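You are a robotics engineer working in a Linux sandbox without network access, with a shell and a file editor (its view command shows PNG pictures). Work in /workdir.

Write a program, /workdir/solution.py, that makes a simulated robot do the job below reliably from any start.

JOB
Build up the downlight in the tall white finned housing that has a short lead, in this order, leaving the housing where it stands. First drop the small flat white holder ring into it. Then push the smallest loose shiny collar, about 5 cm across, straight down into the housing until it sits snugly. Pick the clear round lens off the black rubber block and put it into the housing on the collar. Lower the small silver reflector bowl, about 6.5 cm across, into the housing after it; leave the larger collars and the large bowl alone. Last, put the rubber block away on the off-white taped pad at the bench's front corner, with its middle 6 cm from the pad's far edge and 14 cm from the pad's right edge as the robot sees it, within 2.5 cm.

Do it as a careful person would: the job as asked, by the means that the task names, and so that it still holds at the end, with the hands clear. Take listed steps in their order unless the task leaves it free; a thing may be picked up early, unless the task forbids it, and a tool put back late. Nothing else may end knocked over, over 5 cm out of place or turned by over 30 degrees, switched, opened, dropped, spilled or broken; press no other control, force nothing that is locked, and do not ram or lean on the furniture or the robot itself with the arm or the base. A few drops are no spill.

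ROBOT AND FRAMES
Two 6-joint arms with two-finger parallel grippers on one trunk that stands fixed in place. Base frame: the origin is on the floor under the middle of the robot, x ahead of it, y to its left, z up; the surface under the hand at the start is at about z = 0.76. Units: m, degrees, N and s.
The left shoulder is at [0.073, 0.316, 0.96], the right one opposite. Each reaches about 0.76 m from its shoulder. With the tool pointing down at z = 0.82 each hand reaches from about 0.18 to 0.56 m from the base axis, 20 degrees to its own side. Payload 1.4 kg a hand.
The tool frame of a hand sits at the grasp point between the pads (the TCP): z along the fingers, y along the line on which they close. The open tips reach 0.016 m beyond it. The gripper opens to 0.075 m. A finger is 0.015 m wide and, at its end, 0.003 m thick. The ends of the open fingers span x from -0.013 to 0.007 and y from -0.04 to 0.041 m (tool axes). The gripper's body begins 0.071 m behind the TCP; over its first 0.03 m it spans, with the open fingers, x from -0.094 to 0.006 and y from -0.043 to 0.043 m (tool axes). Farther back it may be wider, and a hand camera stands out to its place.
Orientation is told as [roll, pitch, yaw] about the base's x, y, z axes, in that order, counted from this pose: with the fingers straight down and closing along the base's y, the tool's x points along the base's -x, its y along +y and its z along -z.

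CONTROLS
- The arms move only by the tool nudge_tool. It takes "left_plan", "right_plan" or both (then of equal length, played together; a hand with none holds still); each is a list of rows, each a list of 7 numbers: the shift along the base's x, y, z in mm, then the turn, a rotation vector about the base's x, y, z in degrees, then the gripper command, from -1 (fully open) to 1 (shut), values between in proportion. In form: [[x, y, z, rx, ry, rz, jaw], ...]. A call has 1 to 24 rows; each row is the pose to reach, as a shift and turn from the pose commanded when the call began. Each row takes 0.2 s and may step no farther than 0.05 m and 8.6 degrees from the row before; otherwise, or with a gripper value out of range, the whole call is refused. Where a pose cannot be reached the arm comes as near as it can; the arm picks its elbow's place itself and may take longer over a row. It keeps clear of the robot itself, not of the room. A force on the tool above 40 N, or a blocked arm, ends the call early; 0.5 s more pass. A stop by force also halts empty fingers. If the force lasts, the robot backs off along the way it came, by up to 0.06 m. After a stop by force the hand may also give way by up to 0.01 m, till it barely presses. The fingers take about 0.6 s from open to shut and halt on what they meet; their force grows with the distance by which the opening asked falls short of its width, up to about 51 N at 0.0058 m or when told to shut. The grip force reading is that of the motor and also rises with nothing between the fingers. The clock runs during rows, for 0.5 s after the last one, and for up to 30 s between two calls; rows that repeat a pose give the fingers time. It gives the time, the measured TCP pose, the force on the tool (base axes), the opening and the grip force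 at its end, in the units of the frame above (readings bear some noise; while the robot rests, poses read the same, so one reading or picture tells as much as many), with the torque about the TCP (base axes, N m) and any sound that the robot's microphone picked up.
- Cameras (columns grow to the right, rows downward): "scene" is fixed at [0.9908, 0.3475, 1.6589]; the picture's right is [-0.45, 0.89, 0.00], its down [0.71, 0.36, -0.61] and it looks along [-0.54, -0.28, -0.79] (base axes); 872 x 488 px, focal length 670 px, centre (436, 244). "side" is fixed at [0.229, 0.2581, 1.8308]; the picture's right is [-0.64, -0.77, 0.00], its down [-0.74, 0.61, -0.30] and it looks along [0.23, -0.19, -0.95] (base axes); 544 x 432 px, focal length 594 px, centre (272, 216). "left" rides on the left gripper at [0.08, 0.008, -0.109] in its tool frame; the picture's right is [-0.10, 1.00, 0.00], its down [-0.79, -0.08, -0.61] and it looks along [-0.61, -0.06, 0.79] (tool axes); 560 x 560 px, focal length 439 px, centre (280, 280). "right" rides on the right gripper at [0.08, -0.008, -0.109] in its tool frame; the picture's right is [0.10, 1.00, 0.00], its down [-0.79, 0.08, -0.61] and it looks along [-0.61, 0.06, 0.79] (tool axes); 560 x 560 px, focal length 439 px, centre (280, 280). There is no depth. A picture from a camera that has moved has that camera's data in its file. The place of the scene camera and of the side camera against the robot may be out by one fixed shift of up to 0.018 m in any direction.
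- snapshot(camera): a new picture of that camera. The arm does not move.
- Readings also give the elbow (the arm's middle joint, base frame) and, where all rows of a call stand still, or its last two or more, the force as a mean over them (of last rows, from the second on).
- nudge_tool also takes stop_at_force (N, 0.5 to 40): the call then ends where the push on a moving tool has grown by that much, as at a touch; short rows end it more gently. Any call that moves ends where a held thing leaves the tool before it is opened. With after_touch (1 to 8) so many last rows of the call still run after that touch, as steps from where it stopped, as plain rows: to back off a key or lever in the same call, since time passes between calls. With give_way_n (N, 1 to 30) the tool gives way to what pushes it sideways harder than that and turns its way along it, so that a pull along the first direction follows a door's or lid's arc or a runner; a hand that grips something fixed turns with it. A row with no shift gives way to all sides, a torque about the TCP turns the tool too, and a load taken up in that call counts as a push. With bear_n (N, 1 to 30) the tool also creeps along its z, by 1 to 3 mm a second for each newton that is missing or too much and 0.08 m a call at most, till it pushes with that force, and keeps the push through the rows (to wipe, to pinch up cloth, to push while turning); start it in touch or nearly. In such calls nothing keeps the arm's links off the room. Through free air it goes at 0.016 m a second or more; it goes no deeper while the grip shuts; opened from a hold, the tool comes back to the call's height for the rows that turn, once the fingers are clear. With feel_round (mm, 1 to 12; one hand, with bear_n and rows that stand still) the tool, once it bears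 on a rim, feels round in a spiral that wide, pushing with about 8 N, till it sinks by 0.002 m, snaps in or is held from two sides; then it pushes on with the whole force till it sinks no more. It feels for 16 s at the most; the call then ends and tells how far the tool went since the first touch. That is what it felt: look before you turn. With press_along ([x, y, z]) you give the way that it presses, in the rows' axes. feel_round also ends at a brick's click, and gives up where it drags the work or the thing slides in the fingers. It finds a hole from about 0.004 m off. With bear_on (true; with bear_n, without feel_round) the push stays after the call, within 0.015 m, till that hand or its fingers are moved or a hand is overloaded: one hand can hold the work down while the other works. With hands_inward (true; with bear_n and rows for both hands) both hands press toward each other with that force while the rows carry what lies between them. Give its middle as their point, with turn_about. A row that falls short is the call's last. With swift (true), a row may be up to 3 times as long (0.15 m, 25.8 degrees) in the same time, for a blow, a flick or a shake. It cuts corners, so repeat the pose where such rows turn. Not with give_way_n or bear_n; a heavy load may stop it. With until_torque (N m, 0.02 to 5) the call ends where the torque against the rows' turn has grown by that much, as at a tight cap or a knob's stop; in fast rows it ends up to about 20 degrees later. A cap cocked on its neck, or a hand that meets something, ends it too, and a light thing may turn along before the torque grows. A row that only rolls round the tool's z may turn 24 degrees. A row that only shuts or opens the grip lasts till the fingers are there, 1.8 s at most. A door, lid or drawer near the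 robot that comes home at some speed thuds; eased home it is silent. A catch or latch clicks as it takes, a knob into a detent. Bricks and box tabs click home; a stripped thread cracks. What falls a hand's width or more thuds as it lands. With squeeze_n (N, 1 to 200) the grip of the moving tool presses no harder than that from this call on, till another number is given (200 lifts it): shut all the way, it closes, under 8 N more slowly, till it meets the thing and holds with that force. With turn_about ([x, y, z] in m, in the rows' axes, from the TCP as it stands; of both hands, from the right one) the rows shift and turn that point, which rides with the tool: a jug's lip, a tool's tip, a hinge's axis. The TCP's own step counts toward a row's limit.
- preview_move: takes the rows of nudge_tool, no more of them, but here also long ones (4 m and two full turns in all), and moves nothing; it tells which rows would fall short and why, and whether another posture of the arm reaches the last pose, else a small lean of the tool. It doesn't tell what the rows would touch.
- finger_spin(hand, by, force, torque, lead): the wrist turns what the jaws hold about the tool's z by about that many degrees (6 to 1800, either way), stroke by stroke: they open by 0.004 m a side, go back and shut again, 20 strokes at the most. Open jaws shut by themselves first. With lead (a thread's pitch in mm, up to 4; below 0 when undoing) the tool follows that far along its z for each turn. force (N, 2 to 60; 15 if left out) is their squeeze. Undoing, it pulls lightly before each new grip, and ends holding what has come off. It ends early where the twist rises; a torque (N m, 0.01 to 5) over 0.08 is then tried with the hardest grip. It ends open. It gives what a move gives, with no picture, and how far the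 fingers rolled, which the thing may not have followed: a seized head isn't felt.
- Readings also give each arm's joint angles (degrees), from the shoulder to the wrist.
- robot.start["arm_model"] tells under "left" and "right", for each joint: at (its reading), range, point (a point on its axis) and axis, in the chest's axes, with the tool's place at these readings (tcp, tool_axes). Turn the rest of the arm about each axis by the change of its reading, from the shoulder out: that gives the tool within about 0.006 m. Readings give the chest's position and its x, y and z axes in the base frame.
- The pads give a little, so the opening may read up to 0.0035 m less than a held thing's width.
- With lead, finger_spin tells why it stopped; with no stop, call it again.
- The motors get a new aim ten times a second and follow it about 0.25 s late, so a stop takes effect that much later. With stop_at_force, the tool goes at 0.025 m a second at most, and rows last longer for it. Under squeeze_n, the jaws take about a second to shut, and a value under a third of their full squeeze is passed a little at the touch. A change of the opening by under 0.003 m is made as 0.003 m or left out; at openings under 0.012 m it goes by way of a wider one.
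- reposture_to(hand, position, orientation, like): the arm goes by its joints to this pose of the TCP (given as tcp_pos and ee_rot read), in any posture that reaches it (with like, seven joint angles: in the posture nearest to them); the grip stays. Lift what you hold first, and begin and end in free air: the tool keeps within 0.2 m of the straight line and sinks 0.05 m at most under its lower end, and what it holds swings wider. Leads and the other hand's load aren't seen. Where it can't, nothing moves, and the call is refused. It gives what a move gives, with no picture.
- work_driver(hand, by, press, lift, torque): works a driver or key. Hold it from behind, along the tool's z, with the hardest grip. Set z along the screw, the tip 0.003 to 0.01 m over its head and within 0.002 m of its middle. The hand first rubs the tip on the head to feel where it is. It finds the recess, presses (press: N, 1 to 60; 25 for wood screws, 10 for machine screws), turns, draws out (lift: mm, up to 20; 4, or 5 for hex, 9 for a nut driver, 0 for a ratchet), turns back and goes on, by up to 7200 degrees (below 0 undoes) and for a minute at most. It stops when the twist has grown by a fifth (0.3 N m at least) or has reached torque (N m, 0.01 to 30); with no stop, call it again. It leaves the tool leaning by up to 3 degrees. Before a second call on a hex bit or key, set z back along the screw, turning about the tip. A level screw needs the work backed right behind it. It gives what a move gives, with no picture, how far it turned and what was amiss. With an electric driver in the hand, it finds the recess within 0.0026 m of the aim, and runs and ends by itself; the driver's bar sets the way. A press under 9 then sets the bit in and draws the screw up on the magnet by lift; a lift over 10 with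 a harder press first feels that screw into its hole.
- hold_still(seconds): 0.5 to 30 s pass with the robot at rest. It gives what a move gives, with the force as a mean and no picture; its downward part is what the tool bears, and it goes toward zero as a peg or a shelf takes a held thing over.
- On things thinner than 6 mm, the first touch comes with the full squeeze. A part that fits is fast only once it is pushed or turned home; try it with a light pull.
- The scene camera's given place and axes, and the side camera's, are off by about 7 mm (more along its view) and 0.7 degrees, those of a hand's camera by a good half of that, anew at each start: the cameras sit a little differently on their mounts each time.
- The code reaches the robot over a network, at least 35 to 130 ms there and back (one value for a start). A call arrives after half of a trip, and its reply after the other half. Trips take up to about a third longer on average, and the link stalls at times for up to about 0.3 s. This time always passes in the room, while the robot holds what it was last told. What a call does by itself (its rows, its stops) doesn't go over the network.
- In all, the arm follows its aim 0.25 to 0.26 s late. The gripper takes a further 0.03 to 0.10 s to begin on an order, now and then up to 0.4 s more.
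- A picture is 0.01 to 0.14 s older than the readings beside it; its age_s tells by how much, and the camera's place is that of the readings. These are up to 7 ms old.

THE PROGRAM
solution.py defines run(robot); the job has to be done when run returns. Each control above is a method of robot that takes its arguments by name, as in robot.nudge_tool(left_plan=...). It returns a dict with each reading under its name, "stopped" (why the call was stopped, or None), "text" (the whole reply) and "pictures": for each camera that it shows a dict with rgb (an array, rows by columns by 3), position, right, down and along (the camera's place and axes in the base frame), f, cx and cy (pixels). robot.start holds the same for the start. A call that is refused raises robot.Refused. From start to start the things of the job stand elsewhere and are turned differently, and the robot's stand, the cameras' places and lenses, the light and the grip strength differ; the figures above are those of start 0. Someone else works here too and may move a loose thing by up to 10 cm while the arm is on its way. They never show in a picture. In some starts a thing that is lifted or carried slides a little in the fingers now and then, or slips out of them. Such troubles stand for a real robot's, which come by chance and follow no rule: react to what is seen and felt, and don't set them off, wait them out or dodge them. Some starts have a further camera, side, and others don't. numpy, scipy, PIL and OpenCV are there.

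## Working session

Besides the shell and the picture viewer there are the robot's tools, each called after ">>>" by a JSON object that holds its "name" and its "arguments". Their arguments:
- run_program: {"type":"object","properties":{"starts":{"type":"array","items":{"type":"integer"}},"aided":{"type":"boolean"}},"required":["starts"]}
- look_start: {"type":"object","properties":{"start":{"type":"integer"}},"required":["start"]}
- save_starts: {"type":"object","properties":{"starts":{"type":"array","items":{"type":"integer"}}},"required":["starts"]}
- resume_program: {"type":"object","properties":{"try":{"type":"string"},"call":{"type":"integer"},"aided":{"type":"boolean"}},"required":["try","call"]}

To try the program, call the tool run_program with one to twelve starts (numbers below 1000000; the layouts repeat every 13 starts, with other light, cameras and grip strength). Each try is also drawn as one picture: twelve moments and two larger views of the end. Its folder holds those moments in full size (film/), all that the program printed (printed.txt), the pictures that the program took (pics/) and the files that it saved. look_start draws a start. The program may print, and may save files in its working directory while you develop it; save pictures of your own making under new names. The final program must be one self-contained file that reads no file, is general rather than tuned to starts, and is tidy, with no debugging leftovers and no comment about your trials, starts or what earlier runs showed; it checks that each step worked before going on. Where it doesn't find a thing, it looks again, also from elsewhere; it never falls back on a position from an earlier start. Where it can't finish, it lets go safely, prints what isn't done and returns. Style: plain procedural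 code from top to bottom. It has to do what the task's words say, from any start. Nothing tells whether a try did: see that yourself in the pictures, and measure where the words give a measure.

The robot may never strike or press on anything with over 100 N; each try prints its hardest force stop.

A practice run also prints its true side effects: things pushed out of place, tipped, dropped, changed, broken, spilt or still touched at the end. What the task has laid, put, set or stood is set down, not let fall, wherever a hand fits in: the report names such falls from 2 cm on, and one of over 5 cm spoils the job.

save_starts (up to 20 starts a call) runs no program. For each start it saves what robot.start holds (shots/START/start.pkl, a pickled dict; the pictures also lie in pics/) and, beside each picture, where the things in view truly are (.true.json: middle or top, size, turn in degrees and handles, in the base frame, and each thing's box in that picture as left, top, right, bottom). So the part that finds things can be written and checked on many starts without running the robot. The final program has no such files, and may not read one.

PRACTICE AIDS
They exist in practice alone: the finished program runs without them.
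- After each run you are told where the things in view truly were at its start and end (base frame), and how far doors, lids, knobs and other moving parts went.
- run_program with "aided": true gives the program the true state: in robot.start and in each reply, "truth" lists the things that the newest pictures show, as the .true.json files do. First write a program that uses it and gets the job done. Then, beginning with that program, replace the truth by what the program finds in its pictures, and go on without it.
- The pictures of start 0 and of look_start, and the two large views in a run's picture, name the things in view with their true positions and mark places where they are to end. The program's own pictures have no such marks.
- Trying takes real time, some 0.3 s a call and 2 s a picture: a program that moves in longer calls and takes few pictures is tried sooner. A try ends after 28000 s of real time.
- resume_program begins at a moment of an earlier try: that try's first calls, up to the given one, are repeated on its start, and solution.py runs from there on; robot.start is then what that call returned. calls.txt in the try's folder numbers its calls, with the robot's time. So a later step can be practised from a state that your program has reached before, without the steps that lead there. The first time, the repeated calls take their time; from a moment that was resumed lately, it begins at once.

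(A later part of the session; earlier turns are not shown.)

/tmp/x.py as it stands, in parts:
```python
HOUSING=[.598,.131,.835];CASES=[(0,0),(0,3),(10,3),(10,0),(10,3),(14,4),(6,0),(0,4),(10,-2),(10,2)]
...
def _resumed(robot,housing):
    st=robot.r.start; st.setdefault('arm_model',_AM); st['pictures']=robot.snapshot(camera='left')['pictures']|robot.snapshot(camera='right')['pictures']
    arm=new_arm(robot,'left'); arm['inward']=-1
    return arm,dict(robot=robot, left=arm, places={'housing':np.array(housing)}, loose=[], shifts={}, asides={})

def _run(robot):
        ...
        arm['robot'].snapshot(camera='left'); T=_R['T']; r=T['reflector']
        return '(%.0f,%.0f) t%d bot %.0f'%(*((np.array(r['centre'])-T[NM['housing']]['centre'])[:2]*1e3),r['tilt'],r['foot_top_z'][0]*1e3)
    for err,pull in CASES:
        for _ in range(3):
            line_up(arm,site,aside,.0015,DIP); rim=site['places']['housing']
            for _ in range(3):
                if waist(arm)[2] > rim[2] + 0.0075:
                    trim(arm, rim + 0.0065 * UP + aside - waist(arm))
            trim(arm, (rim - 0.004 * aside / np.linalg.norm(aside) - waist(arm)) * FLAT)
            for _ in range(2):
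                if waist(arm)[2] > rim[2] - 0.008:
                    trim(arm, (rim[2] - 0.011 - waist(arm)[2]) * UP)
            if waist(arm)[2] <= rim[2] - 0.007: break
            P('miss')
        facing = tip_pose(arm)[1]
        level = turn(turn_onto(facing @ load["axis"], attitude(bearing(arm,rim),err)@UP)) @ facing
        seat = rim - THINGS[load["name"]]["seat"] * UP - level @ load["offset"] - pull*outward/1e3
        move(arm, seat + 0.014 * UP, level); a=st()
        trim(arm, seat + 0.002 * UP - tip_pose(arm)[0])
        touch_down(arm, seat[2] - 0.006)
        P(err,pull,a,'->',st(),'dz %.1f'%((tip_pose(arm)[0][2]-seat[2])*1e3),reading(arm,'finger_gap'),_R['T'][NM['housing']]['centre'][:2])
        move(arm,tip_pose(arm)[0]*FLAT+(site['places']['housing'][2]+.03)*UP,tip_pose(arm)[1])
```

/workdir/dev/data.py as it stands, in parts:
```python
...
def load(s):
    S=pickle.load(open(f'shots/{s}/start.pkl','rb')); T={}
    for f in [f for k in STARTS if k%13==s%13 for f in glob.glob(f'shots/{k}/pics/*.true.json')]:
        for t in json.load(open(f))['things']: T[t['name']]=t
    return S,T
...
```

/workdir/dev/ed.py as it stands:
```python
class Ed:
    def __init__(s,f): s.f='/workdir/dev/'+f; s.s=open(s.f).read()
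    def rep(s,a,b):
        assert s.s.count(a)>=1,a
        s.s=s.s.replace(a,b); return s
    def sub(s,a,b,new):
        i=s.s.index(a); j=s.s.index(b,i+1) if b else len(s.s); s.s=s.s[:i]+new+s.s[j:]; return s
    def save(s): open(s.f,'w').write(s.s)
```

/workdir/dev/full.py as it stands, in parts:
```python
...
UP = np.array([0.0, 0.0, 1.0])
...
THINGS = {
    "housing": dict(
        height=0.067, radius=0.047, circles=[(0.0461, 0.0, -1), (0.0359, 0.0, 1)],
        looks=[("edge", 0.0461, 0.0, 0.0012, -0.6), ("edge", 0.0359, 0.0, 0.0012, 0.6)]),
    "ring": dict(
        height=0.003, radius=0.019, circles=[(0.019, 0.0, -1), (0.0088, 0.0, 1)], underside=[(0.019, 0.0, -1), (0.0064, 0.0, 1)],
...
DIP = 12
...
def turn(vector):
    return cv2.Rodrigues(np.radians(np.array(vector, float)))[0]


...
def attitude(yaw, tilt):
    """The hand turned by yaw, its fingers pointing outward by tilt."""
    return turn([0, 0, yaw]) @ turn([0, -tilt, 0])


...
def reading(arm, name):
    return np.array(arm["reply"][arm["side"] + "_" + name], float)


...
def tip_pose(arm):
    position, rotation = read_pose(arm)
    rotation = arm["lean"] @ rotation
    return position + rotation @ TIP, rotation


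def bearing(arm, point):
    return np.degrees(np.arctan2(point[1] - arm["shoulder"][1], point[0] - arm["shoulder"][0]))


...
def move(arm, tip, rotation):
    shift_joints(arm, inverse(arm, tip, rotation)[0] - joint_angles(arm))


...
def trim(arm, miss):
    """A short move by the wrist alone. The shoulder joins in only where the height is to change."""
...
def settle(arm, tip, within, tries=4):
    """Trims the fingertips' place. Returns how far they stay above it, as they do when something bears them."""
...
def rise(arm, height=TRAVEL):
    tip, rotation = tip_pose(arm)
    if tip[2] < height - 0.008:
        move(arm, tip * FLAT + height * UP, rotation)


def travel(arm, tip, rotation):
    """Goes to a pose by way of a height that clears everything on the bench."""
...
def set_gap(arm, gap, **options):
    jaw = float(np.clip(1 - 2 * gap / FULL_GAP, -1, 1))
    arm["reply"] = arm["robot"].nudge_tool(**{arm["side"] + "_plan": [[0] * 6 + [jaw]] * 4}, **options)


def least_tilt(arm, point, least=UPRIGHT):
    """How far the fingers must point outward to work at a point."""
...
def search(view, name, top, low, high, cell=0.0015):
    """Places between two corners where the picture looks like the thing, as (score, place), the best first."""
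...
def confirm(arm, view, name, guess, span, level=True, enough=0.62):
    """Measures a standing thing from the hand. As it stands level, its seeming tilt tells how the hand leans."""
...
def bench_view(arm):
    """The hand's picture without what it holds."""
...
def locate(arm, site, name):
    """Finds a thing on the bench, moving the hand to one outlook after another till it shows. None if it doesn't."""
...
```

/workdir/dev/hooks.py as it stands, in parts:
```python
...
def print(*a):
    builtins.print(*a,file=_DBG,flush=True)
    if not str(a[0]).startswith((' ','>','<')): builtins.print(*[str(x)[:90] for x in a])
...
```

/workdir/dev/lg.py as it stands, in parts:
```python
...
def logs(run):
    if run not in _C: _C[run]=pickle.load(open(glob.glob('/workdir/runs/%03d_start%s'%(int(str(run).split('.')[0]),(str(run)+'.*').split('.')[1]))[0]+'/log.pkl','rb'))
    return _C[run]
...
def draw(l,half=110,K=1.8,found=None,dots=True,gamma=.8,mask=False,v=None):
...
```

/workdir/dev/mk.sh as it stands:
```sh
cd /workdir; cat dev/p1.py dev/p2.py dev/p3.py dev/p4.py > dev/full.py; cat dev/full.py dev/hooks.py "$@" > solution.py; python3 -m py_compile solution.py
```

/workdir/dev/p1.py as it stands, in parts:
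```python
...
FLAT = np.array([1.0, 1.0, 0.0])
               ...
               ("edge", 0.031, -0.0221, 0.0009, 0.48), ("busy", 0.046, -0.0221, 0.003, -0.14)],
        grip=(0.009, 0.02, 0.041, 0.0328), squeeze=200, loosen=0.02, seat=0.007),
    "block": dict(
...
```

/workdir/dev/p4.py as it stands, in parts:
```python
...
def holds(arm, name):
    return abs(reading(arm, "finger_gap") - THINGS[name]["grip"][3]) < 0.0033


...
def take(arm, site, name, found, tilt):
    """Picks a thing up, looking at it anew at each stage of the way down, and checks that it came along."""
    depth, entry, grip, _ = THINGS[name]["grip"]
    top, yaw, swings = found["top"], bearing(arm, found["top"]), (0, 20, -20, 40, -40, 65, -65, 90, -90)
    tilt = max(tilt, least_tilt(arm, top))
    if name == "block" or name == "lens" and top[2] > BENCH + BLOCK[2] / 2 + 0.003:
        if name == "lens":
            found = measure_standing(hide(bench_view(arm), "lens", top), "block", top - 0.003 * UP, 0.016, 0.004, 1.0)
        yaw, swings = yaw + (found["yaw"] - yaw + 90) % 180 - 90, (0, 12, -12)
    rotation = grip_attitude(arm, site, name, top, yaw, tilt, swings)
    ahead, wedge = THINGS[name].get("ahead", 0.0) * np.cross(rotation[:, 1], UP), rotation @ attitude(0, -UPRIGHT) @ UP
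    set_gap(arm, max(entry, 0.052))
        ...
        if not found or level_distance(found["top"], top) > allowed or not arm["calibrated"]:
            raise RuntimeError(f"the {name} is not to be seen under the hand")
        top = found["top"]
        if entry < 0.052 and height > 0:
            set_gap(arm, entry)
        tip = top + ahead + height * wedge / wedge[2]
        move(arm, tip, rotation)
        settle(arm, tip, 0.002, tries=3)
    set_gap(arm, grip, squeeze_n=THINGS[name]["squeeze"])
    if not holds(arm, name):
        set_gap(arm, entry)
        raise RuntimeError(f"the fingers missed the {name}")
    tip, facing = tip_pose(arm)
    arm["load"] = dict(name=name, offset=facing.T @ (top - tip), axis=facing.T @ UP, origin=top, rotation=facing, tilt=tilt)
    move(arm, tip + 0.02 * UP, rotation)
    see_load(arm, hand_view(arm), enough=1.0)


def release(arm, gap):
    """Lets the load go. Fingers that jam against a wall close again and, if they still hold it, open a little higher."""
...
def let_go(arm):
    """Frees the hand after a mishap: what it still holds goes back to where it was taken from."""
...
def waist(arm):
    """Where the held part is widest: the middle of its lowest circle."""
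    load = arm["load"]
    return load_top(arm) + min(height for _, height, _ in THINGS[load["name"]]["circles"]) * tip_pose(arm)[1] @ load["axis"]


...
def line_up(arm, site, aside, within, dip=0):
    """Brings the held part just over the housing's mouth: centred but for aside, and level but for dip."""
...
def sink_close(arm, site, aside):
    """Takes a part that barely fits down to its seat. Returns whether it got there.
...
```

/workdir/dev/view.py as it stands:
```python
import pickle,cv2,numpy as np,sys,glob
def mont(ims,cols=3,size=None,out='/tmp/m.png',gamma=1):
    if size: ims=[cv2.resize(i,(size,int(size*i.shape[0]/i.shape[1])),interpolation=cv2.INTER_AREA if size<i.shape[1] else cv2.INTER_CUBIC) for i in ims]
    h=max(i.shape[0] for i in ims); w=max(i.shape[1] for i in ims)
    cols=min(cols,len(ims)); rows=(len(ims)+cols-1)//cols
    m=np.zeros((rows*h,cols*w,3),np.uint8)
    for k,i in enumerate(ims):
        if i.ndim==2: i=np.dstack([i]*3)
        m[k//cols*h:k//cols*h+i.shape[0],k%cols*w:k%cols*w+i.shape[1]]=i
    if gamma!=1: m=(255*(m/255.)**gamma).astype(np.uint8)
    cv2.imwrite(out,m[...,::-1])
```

```bash
cd /workdir && cat > dev/t27.py <<'E'
import glob,re,sys,numpy as np
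for d in sorted(sum([glob.glob('runs/'+p+'_start*') for p in sys.argv[1:]],[])):
    L=open(d+'/dbg.txt').read().split('\n'); S=[]
    for l in L:
        m=re.search(r'\. \d+ (\S+) tip \[([^]]*)\].*gap (\d+\.\d)/.*H \[([^]]*)\] t\d+ ref-H \[([^]]*)\] bot (\d+) t(\d+)',l)
        if m: S.append((m.group(1),np.array(m.group(2).split(),float),float(m.group(3)),np.array(m.group(4).split(),float),np.array(m.group(5).split(),float),int(m.group(6)),int(m.group(7))))
    i=1
    while i<len(S):
        if S[i][0] in('trim<sink_close','trim<_run') and 'line_up' in S[i-1][0]:
            H=S[i][3]; o=H[:2]-[73,316]; o/=np.linalg.norm(o); s=np.array([-o[1],o[0]]); j=i; txt=[]
            f=lambda k:'(%2.0f,%2.0f,%d)'%(S[k][4]@o,S[k][4]@s,S[k][5]-828)
            while j<len(S) and S[j][0]==S[i][0]: txt.append(f(j)); j+=1
            print(d[6:].replace('_start','.'),'OK  ' if S[j-1][5]<816 else 'MISS','g%.1f t%d>%d'%(S[i][2],S[i-1][6],S[j-1][6]),f(i-1),*txt); i=j
        i+=1
E
python3 dev/t27.py '05[1-5]'
```

```text
51.37 OK   g32.3 t11>8 ( 1, 0,5) (-1,-0,-6) (-3,-0,-6) (-3,-0,-19)
51.38 OK   g31.5 t10>8 (-2, 2,3) ( 1, 1,-3) (-1, 1,-4) (-3, 1,-5) (-3,-0,-21)
51.40 OK   g31.8 t12>10 (-1,-0,3) ( 0, 0,-1) (-1, 2,-5) (-3, 2,-6) (-3, 2,-18)
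51.41 OK   g30.6 t14>11 ( 1, 1,7) (-1, 1,-6) (-4, 1,-7) (-4, 1,-21)
51.45 OK   g33.7 t15>13 ( 1,-0,2) ( 2, 0,-3) ( 3,-1,-5) (-4,-0,-9) (-5, 1,-20)
51.46 OK   g33.8 t10>8 ( 1, 0,5) ( 1,-0,-2) ( 0,-1,-6) (-3,-1,-7) (-3,-1,-18)
51.52 OK   g31.3 t11>9 ( 1, 0,10) ( 0,-1,-5) (-4,-1,-8) (-4,-1,-19)
51.58 OK   g31.6 t10>8 ( 1, 1,2) ( 1,-2,-5) ( 2, 1,-7) (-3,-1,-9) (-3,-1,-20)
53.100 OK   g30.8 t12>9 ( 1, 0,3) ( 0, 0,-6) (-2,-0,-7) (-3, 0,-22)
53.101 OK   g33.4 t11>8 ( 1,-1,2) ( 1,-0,-5) (-4, 0,-7) (-4, 0,-21)
53.102 OK   g32.0 t11>8 ( 0, 0,4) (-2,-1,-7) (-3,-0,-7) (-3,-0,-19)
53.103 MISS g31.7 t11>10 (-1,-1,3) ( 0,-1,-6) (-4,-1,-7) (-3,-2,-9) (-0,-2,-9)
53.103 OK   g31.7 t11>9 (-1,-1,4) (-0,-2,-3) (-3,-1,-4) (-3,-0,-20)
53.104 OK   g31.3 t11>9 ( 0, 0,6) ( 2, 0,-2) ( 1,-1,-4) (-3, 0,-8) (-3,-1,-18)
53.105 OK   g32.5 t12>10 ( 0, 0,2) ( 0,-1,-5) (-4, 1,-7) (-3,-0,-22)
53.106 OK   g34.6 t11>9 (-1,-2,3) (-1,-1,-5) (-4, 0,-7) (-4,-1,-19)
53.107 OK   g31.4 t12>9 ( 1, 0,3) ( 0, 0,-6) (-4,-1,-8) (-4, 0,-20)
53.108 OK   g31.8 t12>9 ( 0,-1,2) ( 3,-0,-2) (-1,-1,-6) (-4,-0,-8) (-3, 1,-20)
53.109 MISS g31.7 t12>12 (-1,-0,1) (-0, 1,-7) (-0, 1,-7) ( 1, 1,-7) ( 2, 2,-7)
53.109 MISS g32.5 t13>13 ( 1, 0,2) ( 1, 1,-2) (-1,-1,-6) (-6, 1,-8) (-4, 1,-8) (-1, 2,-8)
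53.109 OK   g33.3 t11>17 ( 0, 0,3) ( 2,-0,-5) (-5, 0,-11) (-6,-0,-29)
53.110 OK   g32.4 t10>8 ( 3,-1,5) ( 1, 1,-6) (-3,-1,-9) (-3,-1,-19)
54.109 OK   g30.6 t14>11 (-1, 1,5) ( 0, 0,-3) ( 0, 0,-3) (-0, 1,-3) (-4, 1,-6) (-3,-0,-17) (-4, 1,-23)
54.109 OK   g31.0 t13>11 ( 1, 0,6) ( 0, 0,-3) (-1,-1,-8) (-2, 0,-9) (-4, 1,-23)
54.109 OK   g31.5 t13>10 ( 0, 0,1) (-2,-1,-8) (-4, 1,-9) (-4, 1,-21)
54.109 OK   g32.3 t10>8 ( 1, 0,9) (-0,-2,-4) (-3,-0,-5) (-3,-0,-19)
55.109 OK   g31.2 t12>9 ( 1, 0,3) ( 1, 0,-4) ( 1, 0,-5) (-4,-0,-7) (-4,-0,-21)
55.109 OK   g31.7 t12>9 ( 2, 2,5) ( 4, 0,0) ( 0, 0,-5) (-2, 0,-6) (-3, 1,-19)
55.109 MISS g31.8 t13>12 ( 1, 0,4) ( 2,-0,0) ( 0, 0,-6) (-3,-0,-8) (-1,-0,-11) ( 0, 0,-11)
55.109 OK   g31.8 t13>10 ( 1,-1,5) (-1,-0,-8) (-4, 0,-10) (-4, 1,-22)
55.109 MISS g32.0 t12>11 ( 2, 1,9) (-1,-0,-6) (-3, 1,-7) (-2, 2,-7) ( 3, 2,-7)
55.109 MISS g32.0 t13>12 ( 3, 1,6) ( 2,-0,-2) (-3, 1,-5) (-2, 0,-8) ( 1, 1,-8)
55.109 OK   g32.2 t12>9 ( 1, 0,4) ( 0, 0,-3) ( 0, 0,-4) (-4, 0,-6) (-4,-0,-20)
55.109 OK   g33.1 t14>12 ( 1,-1,5) ( 0, 0,-7) (-4,-0,-9) (-4,-0,-21)
55.109 OK   g33.4 t11>11 ( 2,-0,6) ( 2,-0,-2) ( 1,-1,-6) (-3,-0,-7) (-3,-0,-23)
55.109 MISS g33.8 t12>10 ( 2,-0,8) ( 0, 0,-7) (-1,-0,-7) (-1,-0,-7) ( 0, 0,-7)
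55.109 MISS g33.8 t11>9 ( 2,-2,8) ( 0, 0,-4) ( 2,-2,-5) (-2,-2,-6) (-2,-2,-6) (-2,-2,-6)
55.109 OK   g33.9 t11>14 ( 1,-1,7) ( 1, 0,-5) (-2,-1,-6) (-1,-0,-15) (-4,-0,-32)
55.109 OK   g34.6 t18>15 ( 4, 0,4) ( 3, 0,-7) ( 3, 0,-10) (-2,-1,-11) (-4,-0,-26)
```

```bash
cd /workdir && python3 - <<'E'
import glob,pickle,numpy as np,os,subprocess,collections
for d in sorted(glob.glob('runs/04[6-9]_start*')+glob.glob('runs/05[0-5]_start*')):
    if not os.path.exists(d+'/log.pkl'): continue
    L=pickle.load(open(d+'/log.pkl','rb')); a=[]
    for l in L:
        T=l['truth']
        if l['tag']=='see_load reflector' and T and 'reflector' in T and 'downlight housing' in T:
            H=np.array(T['downlight housing']['centre']); r=T['reflector']
            if np.hypot(*(H-r['centre'])[:2])<.02:
                b=np.degrees(np.arctan2(H[1]-.316,H[0]-.073)); a.append(round((r['yaw']-b+90+90)%180-90))
    t=open(d+'/dbg.txt').read()
    if a: print(d[5:],'tab',a[0],a[-1],'pokes',t.count('> sink_close'),'levels',t.count('move<sink_close'),end=' || ')
E
python3 - <<'E'
import sys; sys.path.insert(0,'/workdir/dev')
from lg import *
ims=[]
for r,tag in (('53.109','confirm reflector'),('53.109','see_load reflector'),('53.108','confirm reflector')):
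    L=[l for l in logs(r) if l['tag']==tag]
    for l in L[-2:]: ims.append(draw(l,half=130,K=1.6,dots=False))
mont(ims,cols=3)
E
```

```text
046_start17 tab 12 12 pokes 1 levels 0 || 046_start27 tab 15 14 pokes 2 levels 0 || 046_start28 tab 14 16 pokes 9 levels 0 || 046_start32 tab 24 20 pokes 10 levels 0 || 046_start33 tab 20 20 pokes 8 levels 0 || 046_start39 tab 2 2 pokes 1 levels 0 || 047_start32 tab 26 26 pokes 0 levels 0 || 048_start32 tab 25 23 pokes 6 levels 1 || 049_start32 tab 25 23 pokes 6 levels 6 || 050_start29 tab 12 12 pokes 1 levels 1 || 050_start30 tab 11 11 pokes 1 levels 1 || 050_start31 tab 4 4 pokes 1 levels 1 || 050_start34 tab 19 19 pokes 2 levels 1 || 050_start35 tab 4 3 pokes 1 levels 1 || 050_start36 tab 19 19 pokes 1 levels 1 || 051_start37 tab 13 13 pokes 1 levels 1 || 051_start38 tab 4 4 pokes 1 levels 1 || 051_start40 tab 14 13 pokes 1 levels 1 || 051_start41 tab 13 13 pokes 1 levels 1 || 051_start45 tab 16 15 pokes 1 levels 1 || 051_start46 tab 18 18 pokes 1 levels 1 || 051_start52 tab -4 -5 pokes 1 levels 1 || 051_start58 tab 25 24 pokes 1 levels 1 || 053_start100 tab 3 3 pokes 1 levels 1 || 053_start101 tab 20 19 pokes 1 levels 1 || 053_start102 tab 15 15 pokes 1 levels 1 || 053_start103 tab 5 4 pokes 2 levels 1 || 053_start104 tab -4 -5 pokes 1 levels 1 || 053_start105 tab 14 14 pokes 1 levels 1 || 053_start106 tab 21 21 pokes 1 levels 1 || 053_start107 tab 12 12 pokes 1 levels 1 || 053_start108 tab 12 11 pokes 1 levels 1 || 053_start109 tab 5 8 pokes 3 levels 1 || 053_start110 tab 24 24 pokes 1 levels 1 || 054_start109 tab 2 4 pokes 0 levels 0 || 055_start109 tab 3 1 pokes 0 levels 0 || 
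```

View /tmp/m.png

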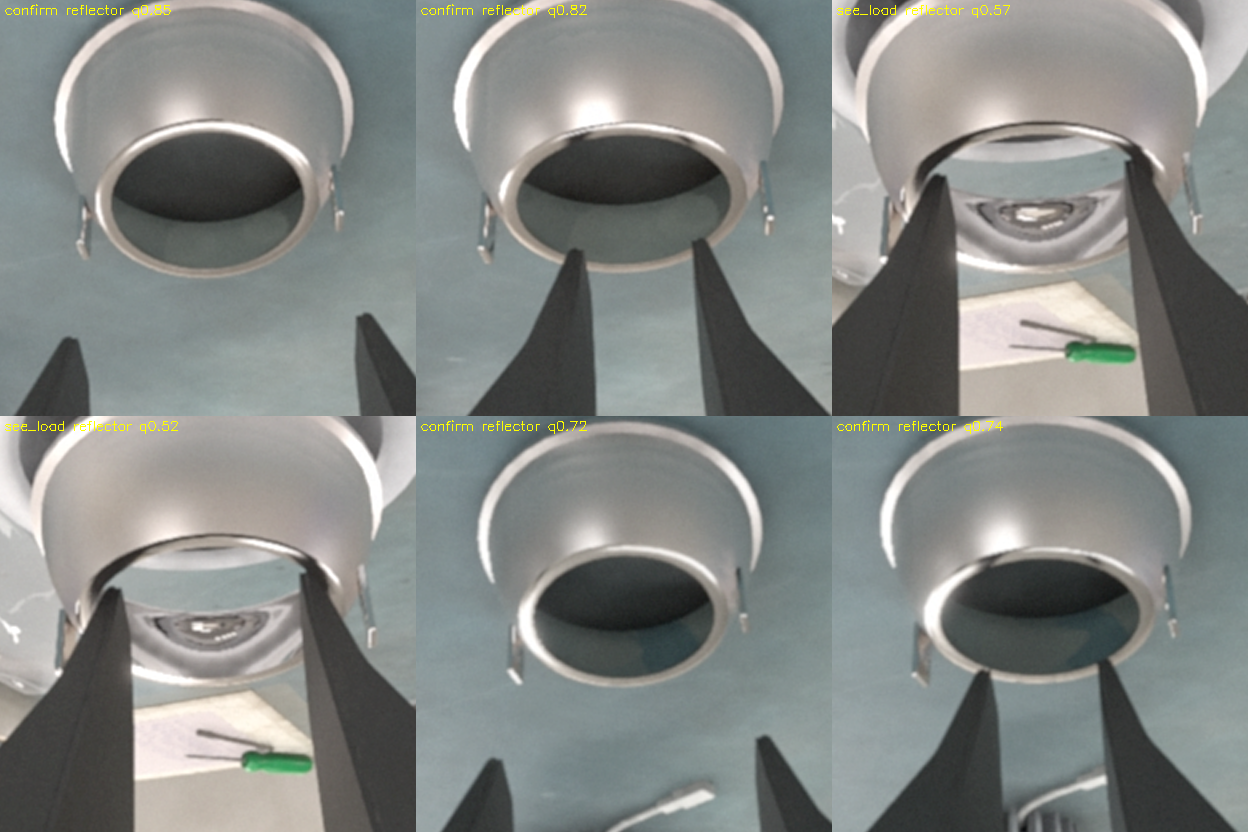

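```bash
cd /workdir && python3 - <<'E'
import glob,re,numpy as np
R=[]
for d in sorted(glob.glob('runs/05[0-3]_start*')):
    L=open(d+'/dbg.txt').read().split('\n')
    for i,l in enumerate(L):
        if 'gap>41' in l:
            g=float(re.search(r'gap (\d+\.\d)/',l).group(1)); tip=[float(x) for x in re.search(r'tip \[([^]]*)\]',l).group(1).split()]
            pre=[float(x) for x in re.search(r'tip \[([^]]*)\]',L[i-1]).group(1).split()]
            top=[[float(x) for x in re.search(r'reflector \[([^]]*)\]',x).group(1).split()] for x in L[:i] if 'confirm reflector' in x][-1]
            rel=[x for x in L[i:] if 'release reflector' in x]; off=re.search(r'off \[([^]]*)\]',rel[0]).group(1) if rel and g<34.9 else ''
            R.append((g,'depth before %.1f after %.1f'%(top[2]-pre[2],top[2]-tip[2]),'xy',np.round(np.subtract(pre,top)[:2],1).tolist(),'off',off,d[5:]))
for r in sorted(R): print(*r)
E
```

```text
Traceback (most recent call last):
  File "<stdin>", line 8, in <module>
AttributeError: 'NoneType' object has no attribute 'group'
```

```bash
cd /workdir && python3 - <<'E'
import glob,re,numpy as np
R=[]
for d in sorted(glob.glob('runs/05[0-3]_start*')):
    L=open(d+'/dbg.txt').read().split('\n')
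    for i,l in enumerate(L):
        if 'gap>41' in l and any("take ['reflector" in x for x in L[i-14:i]):
            g=float(re.search(r'gap (\d+\.\d)/',l).group(1)); tip=[float(x) for x in re.search(r'tip \[([^]]*)\]',l).group(1).split()]
            pre=[float(x) for x in re.search(r'tip \[([^]]*)\]',L[i-1]).group(1).split()]
            top=[[float(x) for x in re.search(r'reflector \[([^]]*)\]',x).group(1).split()] for x in L[:i] if 'confirm reflector' in x][-1]
            rel=[x for x in L[i:] if 'release reflector' in x]; off=re.search(r'off \[([^]]*)\]',rel[0]).group(1) if rel and g<34.9 else ''
            R.append((g,'depth before %.1f after %.1f'%(top[2]-pre[2],top[2]-tip[2]),'xy',np.round(np.subtract(pre,top)[:2],1).tolist(),'off',off,d[5:]))
for r in sorted(R): print(*r)
E
```

```text
30.3 depth before 9.8 after 10.7 xy [-1.3, -0.4] off  1.  -1.6 11.2 051_start41
30.4 depth before 9.4 after 10.2 xy [-0.4, -0.4] off -0.1 -0.5 11.1 053_start100
30.8 depth before 9.2 after 9.9 xy [-0.1, 0.3] off -0.6 -0.4 11.  050_start35
31.0 depth before 10.1 after 11.1 xy [-1.3, 0.6] off  1.4 -0.6 12.  053_start107
31.0 depth before 9.1 after 9.2 xy [1.2, 0.2] off -1.1  0.2  9.  053_start104
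31.3 depth before 8.8 after 9.3 xy [0.5, -1.8] off -1.9  0.8 10.6 051_start58
31.3 depth before 9.4 after 9.7 xy [0.6, -0.3] off -0.7  0.1  9.3 051_start52
31.4 depth before 9.2 after 9.3 xy [-0.4, -0.3] off -0.  -0.2  9.7 051_start38
31.4 depth before 9.6 after 9.2 xy [-0.7, 0.2] off -1.2 -0.  10.8 053_start109
31.4 depth before 9.9 after 9.8 xy [-0.3, 0.3] off -0.7 -0.1 10.2 053_start108
31.5 depth before 8.5 after 9.0 xy [-1.2, -0.2] off  1.2 -0.2  8.8 053_start103
31.5 depth before 9.6 after 10.6 xy [-0.6, -0.3] off  0.9 -0.6  9.9 051_start40
31.8 depth before 10.1 after 10.1 xy [-1.0, 0.1] off  0.7 -0.1 10.2 053_start102
32.0 depth before 8.5 after 8.5 xy [1.8, -0.4] off -2.2  1.3  9.2 053_start110
32.1 depth before 8.9 after 9.0 xy [0.1, 0.4] off -1.  -0.3  9.7 050_start31
32.1 depth before 9.5 after 10.0 xy [-1.4, -0.9] off 0.  0.1 9.7 051_start37
32.2 depth before 9.5 after 9.4 xy [-1.0, -0.1] off  0.1 -0.4 10.6 053_start105
32.2 depth before 9.6 after 9.6 xy [-1.2, 0.1] off  0.9 -0.5 10.1 050_start29
32.7 depth before 8.7 after 8.7 xy [0.1, -0.4] off -1.  -0.2  8.8 050_start30
33.3 depth before 9.2 after 9.1 xy [-0.4, 0.1] off 0.3 0.1 9.9 050_start36
33.3 depth before 9.6 after 9.8 xy [-1.5, -0.9] off  0.4 -0.4  9.9 053_start101
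33.5 depth before 9.5 after 8.9 xy [0.1, 0.0] off -1.6  1.8  8.2 051_start45
33.6 depth before 9.1 after 9.5 xy [-0.3, 0.1] off 0.1 0.2 9.3 050_start34
33.8 depth before 8.6 after 8.2 xy [2.4, -0.5] off -1.5  1.2  8.  051_start46
34.6 depth before 9.4 after 8.8 xy [-0.2, 0.0] off 0.3 0.1 9.  053_start106
35.0 depth before 8.3 after 5.2 xy [2.3, 0.1] off  053_start102
41.4 depth before 8.7 after 2.9 xy [0.5, -0.1] off  053_start109
```

```bash
cd /workdir && cat > dev/x18.py <<'E'

def _run(robot):
    arm,site=_resumed(robot,HOUSING); P=builtins.print
    site.update(hands={n:['left'] for n in THINGS},loose=['housing','reflector'],shifts={'scene':np.zeros(3)},aside=np.zeros(3))
    set_gap(arm,0.075); locate(arm,site,'housing')
    found=locate(arm,site,'reflector'); top=found['top']; name='reflector'
    rotation=attitude(bearing(arm,top),25)
    travel(arm, top + 0.036 * UP, rotation)
    for height in (0.011,-0.006):
        top=confirm(arm, bench_view(arm), name, top, 0.025)['top']
        set_gap(arm,.02); move(arm,top+height*UP,rotation); settle(arm,top+height*UP,.002)
    for k in range(9):
        z=tip_pose(arm)[0][2]
        set_gap(arm,.041,squeeze_n=200); arm['robot'].snapshot(camera='left'); r=_R['T']['reflector']
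        P('depth %.1f -> %.1f gap %.1f'%((top[2]-z)*1e3,(top[2]-tip_pose(arm)[0][2])*1e3,reading(arm,'finger_gap')*1e3),r['centre'],r['tilt'])
        set_gap(arm,.02); trim(arm,top-(.008+.002*k)*UP-tip_pose(arm)[0])
    rise(arm)
E
(echo "HOUSING=[.598,.131,.835]"; cat dev/xr.py dev/x18.py) > /tmp/x.py; sh dev/mk.sh /tmp/x.py
```

```text
(no output)
```

>>> {"name": "resume_program", "arguments": {"try": "053_start109", "call": 133, "aided": true}}

```text
start 109: the program ran to its end; ended at 221 s after 57 calls; force stops 0; side effects: none; picture: runs/056_start109/film.png
truly, at the start (base frame, m): holder ring middle [0.516, 0.435, 0.762], turned -82.0 degrees; downlight housing middle [0.598, 0.131, 0.794], turned -64.0 degrees; reflector collar middle [0.41, 0.09, 0.774], turned -90.0 degrees; first housing mouth top [0.598, 0.131, 0.775], turned -56.0 degrees; lens middle [0.39, 0.19, 0.785], turned -90.0 degrees; reflector middle [0.43, 0.29, 0.776], turned -90.0 degrees; rubber block middle [0.39, 0.19, 0.772], turned -90.0 degrees; taped work pad top [0.384, -0.132, 0.762], turned -90.0 degrees; right driver bit middle [0.375, -0.255, 0.917], turned to -0.0 degrees (shut 0.0, open 360.0); right torque collar middle [0.375, -0.255, 0.971], turned to 60.0 degrees (shut 0.0, open 200.0); tape roll middle [0.499, -0.318, 0.786], turned -90.0 degrees; LED test bulb middle [0.417, -0.451, 0.69], turned 0.0 degrees; right start lever middle [0.388, -0.276, 1.057], turned to -0.0 degrees (shut 0.0, open 4.0); rail light plug middle [0.554, -0.461, 0.701], turned 180.0 degrees; electric screwdriver middle [0.376, -0.255, 1.085], turned -60.0 degrees; tissue paper middle [0.314, -0.165, 0.762], its own corners [[0.274, -0.146, 0.762], [0.295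, -0.205, 0.762], [0.353, -0.183, 0.762], [0.332, -0.125, 0.762]], 100% lying open
truly, at the end (base frame, m): holder ring middle [0.596, 0.131, 0.778], turned -116.0 degrees; downlight housing middle [0.598, 0.131, 0.794], turned -64.0 degrees; reflector collar middle [0.598, 0.131, 0.79], turned -76.0 degrees; first housing mouth top [0.598, 0.131, 0.775], turned -56.0 degrees; lens middle [0.598, 0.131, 0.805], turned -106.0 degrees; reflector middle [0.429, 0.289, 0.776], turned -90.0 degrees; rubber block middle [0.39, 0.19, 0.772], turned -90.0 degrees; taped work pad top [0.384, -0.132, 0.762], turned -90.0 degrees; right driver bit middle [0.375, -0.255, 0.917], turned to -0.0 degrees (shut 0.0, open 360.0); right torque collar middle [0.375, -0.255, 0.971], turned to 60.0 degrees (shut 0.0, open 200.0); tape roll middle [0.499, -0.318, 0.786], turned -90.0 degrees; tissue paper middle [0.36, 0.406, 0.762], its own corners [[0.351, 0.403, 0.764], [0.356, 0.397, 0.76], [0.369, 0.409, 0.76], [0.363, 0.415, 0.76]], 100% lying open; LED test bulb middle [0.417, -0.451, 0.69], turned 0.0 degrees; right start lever middle [0.388, -0.276, 1.057], turned to -0.0 degrees (shut 0.0, open 4.0); lead connector middle [0.513, 0.111, 0.763], turned -94.0 degrees; downlight lead middle [0.552, 0.112, 0.764]
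truly, parts that move: right driver bit turns from 0 (shut) to 360 (open) degrees: -0 at the start, -0 to -0 on the way, -0 at the end; right torque collar turns from 0 (shut) to 200 (open) degrees: 60 at the start, 60 to 60 on the way, 60 at the end; right start lever turns from 0 (shut) to 4 (open) degrees: -0 at the start, -0 to -0 on the way, -0 at the end
depth 6.8 -> 5.0 gap 34.2 [0.432, 0.29, 0.778] 4
depth 8.0 -> 7.8 gap 31.5 [0.432, 0.289, 0.777] 1
depth 10.9 -> 11.2 gap 28.0 [0.431, 0.289, 0.779] 4
depth 13.4 -> 13.2 gap 26.6 [0.431, 0.289, 0.778] 4
depth 12.7 -> 12.7 gap 28.5 [0.432, 0.289, 0.778] 3
depth 16.0 -> 16.2 gap 26.1 [0.432, 0.289, 0.777] 1
depth 17.5 -> 17.5 gap 25.0 [0.431, 0.29, 0.779] 5
depth 20.0 -> 20.1 gap 25.0 [0.429, 0.289, 0.777] 0
depth 22.6 -> 22.3 gap 22.9 [0.429, 0.289, 0.778] 2
calls 57 pics 18 real 107 s cpu 2
```

```bash
cd /workdir/dev && python3 - <<'E'
from ed import Ed
e=Ed('p1.py')
e.rep('grip=(0.009, 0.02, 0.041, 0.0328)','grip=(0.011, 0.02, 0.041, 0.03)')
e.save()
e=Ed('p4.py')
e.rep('''    depth, entry, grip, _ = THINGS[name]["grip"]
''','''    depth, entry, grip, held = THINGS[name]["grip"]
''')
e.rep('''    set_gap(arm, grip, squeeze_n=THINGS[name]["squeeze"])
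    if not holds(arm, name):
''','''    set_gap(arm, grip, squeeze_n=THINGS[name]["squeeze"])
    for _ in range(3):
        # The reflector is held from inside. The fingers taper, so their opening tells if they are deep enough to hold it firmly.
        shallow = reading(arm, "finger_gap") - held
        if name == "reflector" and 0.0015 < abs(shallow) < 0.007:
            tip = tip * FLAT + (tip_pose(arm)[0][2] - shallow) * UP
            set_gap(arm, entry)
            trim(arm, tip - tip_pose(arm)[0])
            set_gap(arm, grip)
    if not holds(arm, name):
''')
e.save()
E
cd /workdir; (echo "HOUSING=[.598,.131,.835];CASES=[(0,0)]*9"; cat dev/xr.py dev/x17.py) > /tmp/x.py; sh dev/mk.sh /tmp/x.py
```

```text
(no output)
```

>>> {"name": "resume_program", "arguments": {"try": "053_start109", "call": 133, "aided": true}}

```text
start 109: the program crashed; ended at 309 s after 239 calls; force stops 0; side effects: reflector is still touched; picture: runs/057_start109/film.png
truly, at the start (base frame, m): holder ring middle [0.516, 0.435, 0.762], turned -82.0 degrees; downlight housing middle [0.598, 0.131, 0.794], turned -64.0 degrees; reflector collar middle [0.41, 0.09, 0.774], turned -90.0 degrees; first housing mouth top [0.598, 0.131, 0.775], turned -56.0 degrees; lens middle [0.39, 0.19, 0.785], turned -90.0 degrees; reflector middle [0.43, 0.29, 0.776], turned -90.0 degrees; rubber block middle [0.39, 0.19, 0.772], turned -90.0 degrees; taped work pad top [0.384, -0.132, 0.762], turned -90.0 degrees; right driver bit middle [0.375, -0.255, 0.917], turned to -0.0 degrees (shut 0.0, open 360.0); right torque collar middle [0.375, -0.255, 0.971], turned to 60.0 degrees (shut 0.0, open 200.0); tape roll middle [0.499, -0.318, 0.786], turned -90.0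 degrees; LED test bulb middle [0.417, -0.451, 0.69], turned 0.0 degrees; right start lever middle [0.388, -0.276, 1.057], turned to -0.0 degrees (shut 0.0, open 4.0); rail light plug middle [0.554, -0.461, 0.701], turned 180.0 degrees; electric screwdriver middle [0.376, -0.255, 1.085], turned -60.0 degrees; tissue paper middle [0.314, -0.165, 0.762], its own corners [[0.274, -0.146, 0.762], [0.295, -0.205, 0.762], [0.353, -0.183, 0.762], [0.332, -0.125, 0.762]], 100% lying open
truly, at the end (base frame, m): downlight housing middle [0.59, 0.139, 0.794], turned -67.0 degrees; reflector collar middle [0.596, 0.141, 0.79], turned -75.0 degrees; first housing mouth top [0.59, 0.139, 0.775], turned -59.0 degrees; lens middle [0.571, 0.135, 0.794], turned -115.0 degrees; reflector middle [0.594, 0.137, 0.867], turned -107.0 degrees; rubber block middle [0.39, 0.19, 0.772], turned -90.0 degrees; taped work pad top [0.384, -0.132, 0.762], turned -90.0 degrees; lead connector middle [0.504, 0.125, 0.763], turned -98.0 degrees; right driver bit middle [0.375, -0.255, 0.917], turned to -0.0 degrees (shut 0.0, open 360.0); right torque collar middle [0.375, -0.255, 0.971], turned to 60.0 degrees (shut 0.0, open 200.0); tape roll middle [0.499, -0.318, 0.786], turned -90.0 degrees; screw middle [0.615, -0.012, 0.762], turned 106.0 degrees; screw bag middle [0.672, -0.011, 0.784]; screw middle [0.607, -0.013, 0.762], turned -78.0 degrees; LED test bulb middle [0.417, -0.451, 0.69], turned 0.0 degrees; right start lever middle [0.388, -0.276, 1.057], turned to -0.0 degrees (shut 0.0, open 4.0)
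truly, parts that move: right driver bit turns from 0 (shut) to 360 (open) degrees: -0 at the start, -0 to -0 on the way, -0 at the end; right torque collar turns from 0 (shut) to 200 (open) degrees: 60 at the start, 60 to 60 on the way, 60 at the end; right start lever turns from 0 (shut) to 4 (open) degrees: -0 at the start, -0 to -0 on the way, -0 at the end
0 0 (0,0) t1 bot 809 -> (0,0) t1 bot 794 dz -0.1 0.0299 [0.598, 0.131]
0 0 (-1,0) t2 bot 807 -> (0,0) t1 bot 794 dz -0.5 0.0302 [0.595, 0.132]
0 0 (-1,0) t1 bot 808 -> (0,-1) t1 bot 794 dz -1.0 0.0307 [0.593, 0.134]
0 0 (0,0) t1 bot 809 -> (0,0) t2 bot 794 dz -1.0 0.0312 [0.592, 0.134]
miss
0 0 (1,-1) t1 bot 808 -> (0,0) t2 bot 794 dz 0.5 0.0317 [0.595, 0.135]
miss
miss
0 0 (0,-1) t1 bot 809 -> (1,0) t1 bot 795 dz -1.0 0.0326 [0.59, 0.139]
0 0 (0,-1) t1 bot 808 -> (0,0) t0 bot 795 dz 0.5 0.0326 [0.59, 0.139]
0 0 (0,0) t3 bot 806 -> (-1,0) t2 bot 794 dz 0.0 0.0333 [0.59, 0.139]
calls 239 pics 61 real 305 s cpu 7
Traceback (most recent call last):
  File "solution.py", line 1296, in run
    try: _run(_Count(robot))
         ~~~~^^^^^^^^^^^^^^^
  File "solution.py", line 1324, in _run
    line_up(arm,site,aside,.0015,DIP); rim=site['places']['housing']
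    ~~~~~~~^^^^^^^^^^^^^^^^^^^^^^^^^^
  File "solution.py", line 1260, in g
    try: r=f(*a,**k)
           ~^^^^^^^^
  File "solution.py", line 940, in line_up
    see_load(arm, view)
    ~~~~~~~~^^^^^^^^^^^
  File "solution.py", line 806, in see_load
    raise RuntimeError(f"the {load['name']} is no longer in the fingers")
RuntimeError: the reflector is no longer in the fingers
```

```bash
cd /workdir && python3 - <<'E'
import pickle,numpy as np
for r in ('057','055'):
  L=pickle.load(open('runs/%s_start109/log.pkl'%r,'rb')); last=None
  for l in L:
    T=l['truth']
    if not T or 'downlight housing' not in T: continue
    H=np.array(T['downlight housing']['centre'])
    s='H %s '%(H[:2]*1e3)+' '.join('%s(%.0f,%.0f z%.0f)'%(n[-6:],*((np.array(T[n]['centre'])-H)[:2]*1e3),T[n]['centre'][2]*1e3) for n in ('reflector collar','lens') if n in T)
    if s!=last and 'lens' in s: print(r,l['call'],s); last=s
E
python3 dev/t27.py 057
```

```text
057 8 H [598. 131.] collar(0,0 z790) lens(0,0 z805)
057 51 H [595. 131.] collar(-1,0 z790) lens(3,0 z805)
057 73 H [593. 133.] collar(-2,0 z790) lens(2,-1 z805)
057 96 H [592. 134.] collar(-2,0 z790) lens(2,-1 z805)
057 119 H [596. 135.] collar(3,-4 z790) lens(-16,-1 z798)
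057 129 H [596. 135.] collar(4,-3 z790) lens(-16,0 z797)
057 148 H [592. 136.] collar(5,-1 z790) lens(-16,1 z796)
057 165 H [591. 137.] collar(7,-1 z790) lens(-16,1 z795)
057 177 H [590. 139.] collar(7,-1 z790) lens(-16,2 z795)
057 216 H [589. 139.] collar(7,2 z790) lens(-18,-4 z794)
055 7 H [598. 131.] collar(0,0 z790) lens(0,0 z805)
055 59 H [599. 129.] collar(-4,4 z790) lens(16,-3 z798)
055 84 H [596. 123.] collar(-6,-2 z790) lens(20,-11 z798)
055 99 H [596. 123.] collar(-6,-3 z790) lens(20,-11 z798)
055 116 H [595. 123.] collar(-6,-2 z790) lens(19,-9 z795)
055 138 H [595. 124.] collar(-6,-1 z790) lens(18,-9 z795)
055 160 H [597. 124.] collar(-6,-1 z790) lens(18,-9 z795)
055 195 H [598. 124.] collar(-7,-1 z790) lens(18,-9 z795)
055 207 H [598. 124.] collar(-7,-1 z790) lens(17,-9 z795)
055 241 H [599. 123.] collar(-6,0 z790) lens(18,-8 z795)
57.109 OK   g29.8 t12>10 ( 1, 0,5) (-0, 1,-2) (-4,-0,-7) (-4,-0,-19)
57.109 OK   g30.1 t13>11 ( 0, 0,2) (-0, 1,-3) (-0, 1,-3) (-0, 1,-3) (-4, 1,-6) (-4, 1,-21)
57.109 OK   g30.6 t13>10 (-0, 1,4) ( 3, 0,1) ( 0, 0,-4) (-4, 1,-5) (-4, 1,-18)
57.109 OK   g31.0 t13>11 ( 0, 0,4) (-1,-0,-3) (-3,-1,-6) (-4,-0,-21)
57.109 MISS g31.4 t13>12 ( 2,-0,6) (-0, 1,-6) (-3,-0,-7) (-3,-0,-8) ( 1, 0,-8)
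57.109 OK   g31.5 t12>9 ( 1, 0,8) (-2, 0,-8) (-4,-0,-9) (-3,-0,-20)
57.109 MISS g31.8 t14>13 ( 0,-1,5) ( 1, 0,-2) (-1,-0,-5) (-4, 1,-7) (-3, 1,-8) ( 2, 2,-9)
57.109 MISS g31.8 t13>12 (-0, 1,4) ( 1, 1,-3) (-3, 1,-7) (-3, 1,-8) ( 1, 1,-8)
57.109 OK   g32.5 t14>11 ( 1, 0,7) (-1, 1,-5) (-2, 0,-7) (-4, 1,-22)
57.109 OK   g32.6 t13>11 (-1,-0,3) (-2,-1,-8) (-4,-0,-9) (-4, 1,-21)
57.109 OK   g32.6 t14>14 ( 0, 0,3) ( 4,-1,1) (-1, 1,-7) (-4, 1,-8) (-4, 1,-22)
```

```bash
cd /workdir && awk '$1=="."&&$2>=86&&$2<=131' runs/057_start109/dbg.txt | sed 's/^ *//; s/  */ /g; s/ F \[[^]]*\]//' | cut -c1-130
```

```text
. 86 trim<touch_down tip [590.9 133.4 813.7] gap 30.7/0 H [593 133 794] t0 ref-H [-1 0] bot 796 t1
. 87 trim<touch_down tip [591.4 133. 812.4] gap 30.7/0 H [593 134 794] t0 ref-H [ 0 -1] bot 794 t1
. 88 trim<touch_down tip [591.1 131.8 812.2] gap 30.7/0 H [593 134 794] t0 ref-H [ 0 -1] bot 794 t1
. 89 trim<touch_down tip [591.2 132.7 812.2] gap 30.7/0 H [593 134 794] t0 ref-H [ 0 -1] bot 794 t1
. 90 touch_down<g tip [591.4 132.5 813.2] gap 30.7/0 H [593 134 794] t0 ref-H [ 0 -1] bot 794 t1
. 92 move<_run tip [592.3 131.8 866.1] gap 30.7/0 H [592 134 794] t0 ref-H [ 2 -1] bot 847 t1
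. 93 move<rise tip [591.5 132.2 873.6] gap 30.7/0 H [592 134 794] t0 ref-H [ 1 -1] bot 855 t1
. 94 move<travel tip [593. 132.5 873.9] gap 30.7/0 H [592 134 794] t0 ref-H [ 1 -2] bot 846 t14
. 95 move<travel tip [592.9 133.9 870. ] gap 30.7/0 H [592 134 794] t0 ref-H [ 1 -1] bot 844 t14
. 97 trim<line_up tip [591.4 134.4 855.6] gap 30.9/0 H [592 134 794] t0 ref-H [-1 0] bot 830 t13
. 99 trim<line_up tip [591.9 136. 857. ] gap 30.9/0 H [592 134 794] t0 ref-H [0 1] bot 830 t13
. 101 trim<line_up tip [591.6 134.5 858.5] gap 30.9/0 H [592 134 794] t0 ref-H [0 0] bot 832 t13
. 103 trim<_run tip [590.9 133.5 850.5] gap 31.0/0 H [592 134 794] t0 ref-H [-1 0] bot 825 t12
. 104 trim<_run tip [588.6 133.7 847.1] gap 31.0/0 H [592 134 794] t0 ref-H [-3 0] bot 822 t12
. 105 trim<_run tip [587.2 134.5 831.8] gap 31.0/0 H [592 134 794] t0 ref-H [-4 1] bot 807 t11
. 106 move<_run tip [590.3 132.1 827.3] gap 31.0/0 H [592 134 794] t0 ref-H [0 0] bot 809 t1
. 108 trim<_run tip [592. 133.1 819.7] gap 31.0/0 H [592 134 794] t0 ref-H [ 1 -1] bot 801 t1
. 109 trim<touch_down tip [591.3 132.6 816.9] gap 31.0/0 H [592 134 794] t0 ref-H [0 0] bot 798 t1
. 110 trim<touch_down tip [591.8 132.9 815.9] gap 31.0/0 H [592 134 794] t0 ref-H [0 0] bot 797 t1
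. 111 trim<touch_down tip [591.6 132.8 812.7] gap 31.0/0 H [592 134 794] t0 ref-H [0 0] bot 794 t1
. 112 trim<touch_down tip [591.7 132.8 812.8] gap 31.0/0 H [592 134 794] t0 ref-H [0 0] bot 794 t2
. 113 trim<touch_down tip [591.4 132.4 812.4] gap 31.2/0 H [592 134 794] t0 ref-H [0 0] bot 794 t2
. 114 touch_down<g tip [591.5 132.1 813.6] gap 31.2/0 H [592 134 794] t0 ref-H [0 0] bot 794 t2
. 116 move<_run tip [591.3 132.5 867.5] gap 31.2/0 H [603 131 801] t12 ref-H [-11 3] bot 848 t1
. 117 move<travel tip [594.5 131.4 874.2] gap 31.2/0 H [596 135 794] t0 ref-H [-2 -4] bot 847 t13
. 118 move<travel tip [593.6 133.8 869.9] gap 31.4/0 H [596 135 794] t0 ref-H [-3 -2] bot 843 t13
. 120 trim<line_up tip [597.6 134.6 860. ] gap 31.4/0 H [596 135 794] t0 ref-H [ 2 -1] bot 834 t13
. 122 trim<_run tip [595.8 135.9 847.7] gap 31.4/0 H [596 135 794] t0 ref-H [0 1] bot 822 t12
. 123 trim<_run tip [592.7 135.9 846. ] gap 31.4/0 H [596 135 794] t0 ref-H [-3 1] bot 821 t11
. 124 trim<_run tip [593.3 135.8 844.2] gap 31.4/0 H [596 135 794] t0 ref-H [-3 1] bot 820 t11
. 125 trim<_run tip [597.1 134.6 844.5] gap 31.4/0 H [596 135 794] t0 ref-H [1 0] bot 820 t12
. 126 move<rise tip [591.7 137. 863.4] gap 31.4/0 H [596 135 794] t0 ref-H [-5 2] bot 838 t10
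. 127 move<travel tip [598.2 135.3 873.7] gap 31.4/0 H [596 135 794] t0 ref-H [2 0] bot 847 t12
. 128 move<travel tip [598.1 135.3 870.5] gap 31.5/0 H [596 135 794] t0 ref-H [2 0] bot 843 t13
. 130 trim<line_up tip [597.4 135.3 861. ] gap 31.5/0 H [596 135 794] t0 ref-H [1 0] bot 836 t12
```

```bash
cd /workdir/dev && python3 - <<'E'
from ed import Ed
e=Ed('p4.py')
e.rep('''    trim(arm, (rim - 0.004 * aside / np.linalg.norm(aside) - waist(arm)) * FLAT)
    for _ in range(2):
        if waist(arm)[2] > rim[2] - 0.008:
            trim(arm, (rim[2] - 0.011 - waist(arm)[2]) * UP)
    if waist(arm)[2] > rim[2] - 0.007 or not holds(arm, load["name"]):
        return False
''','''    outward = aside / np.linalg.norm(aside)
    trim(arm, (rim - 0.004 * outward - waist(arm)) * FLAT)
    # If a side of it catches on the rim, it is pushed on with a sweep to the left and to the right.
    for back, left in ((0, 0), (0.003, 0.004), (0.002, -0.008), (0, 0.004)):
        if waist(arm)[2] > rim[2] - 0.007:
            trim(arm, (rim[2] - 0.011 - waist(arm)[2]) * UP - back * outward + left * np.cross(UP, outward))
    if waist(arm)[2] > rim[2] - 0.007 or not holds(arm, load["name"]):
        return False
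    if _R.get('entry'): return True
''')
e.save()
E
cd /workdir; cat > dev/x19.py <<'E'

def _run(robot):
    arm,site=_resumed(robot,HOUSING); P=builtins.print; _R['entry']=1
    site.update(hands={n:['left'] for n in THINGS},loose=['housing','reflector'],shifts={'scene':np.zeros(3)},aside=np.zeros(3))
    set_gap(arm,0.075); locate(arm,site,'housing'); k=0
    while k<N:
        try:
            found=locate(arm,site,'reflector')
            take(arm,site,'reflector',found,max(least_tilt(arm,site['places']['housing']),least_tilt(arm,found['top'])))
            while k<N:
                outward = turn([0, 0, bearing(arm, site["places"]["housing"])])[:, 0]
                line_up(arm,site,.0025*outward,.0015,DIP); k+=1
                sink_close(arm,site,.0025*outward)
                trim(arm,.012*UP+.002*outward); trim(arm,.012*UP)
        except RuntimeError as t: P(t); let_go(arm)
E
(echo "HOUSING=[.598,.131,.835];N=16"; cat dev/xr.py dev/x19.py) > /tmp/x.py; sh dev/mk.sh /tmp/x.py
```

```text
(no output)
```

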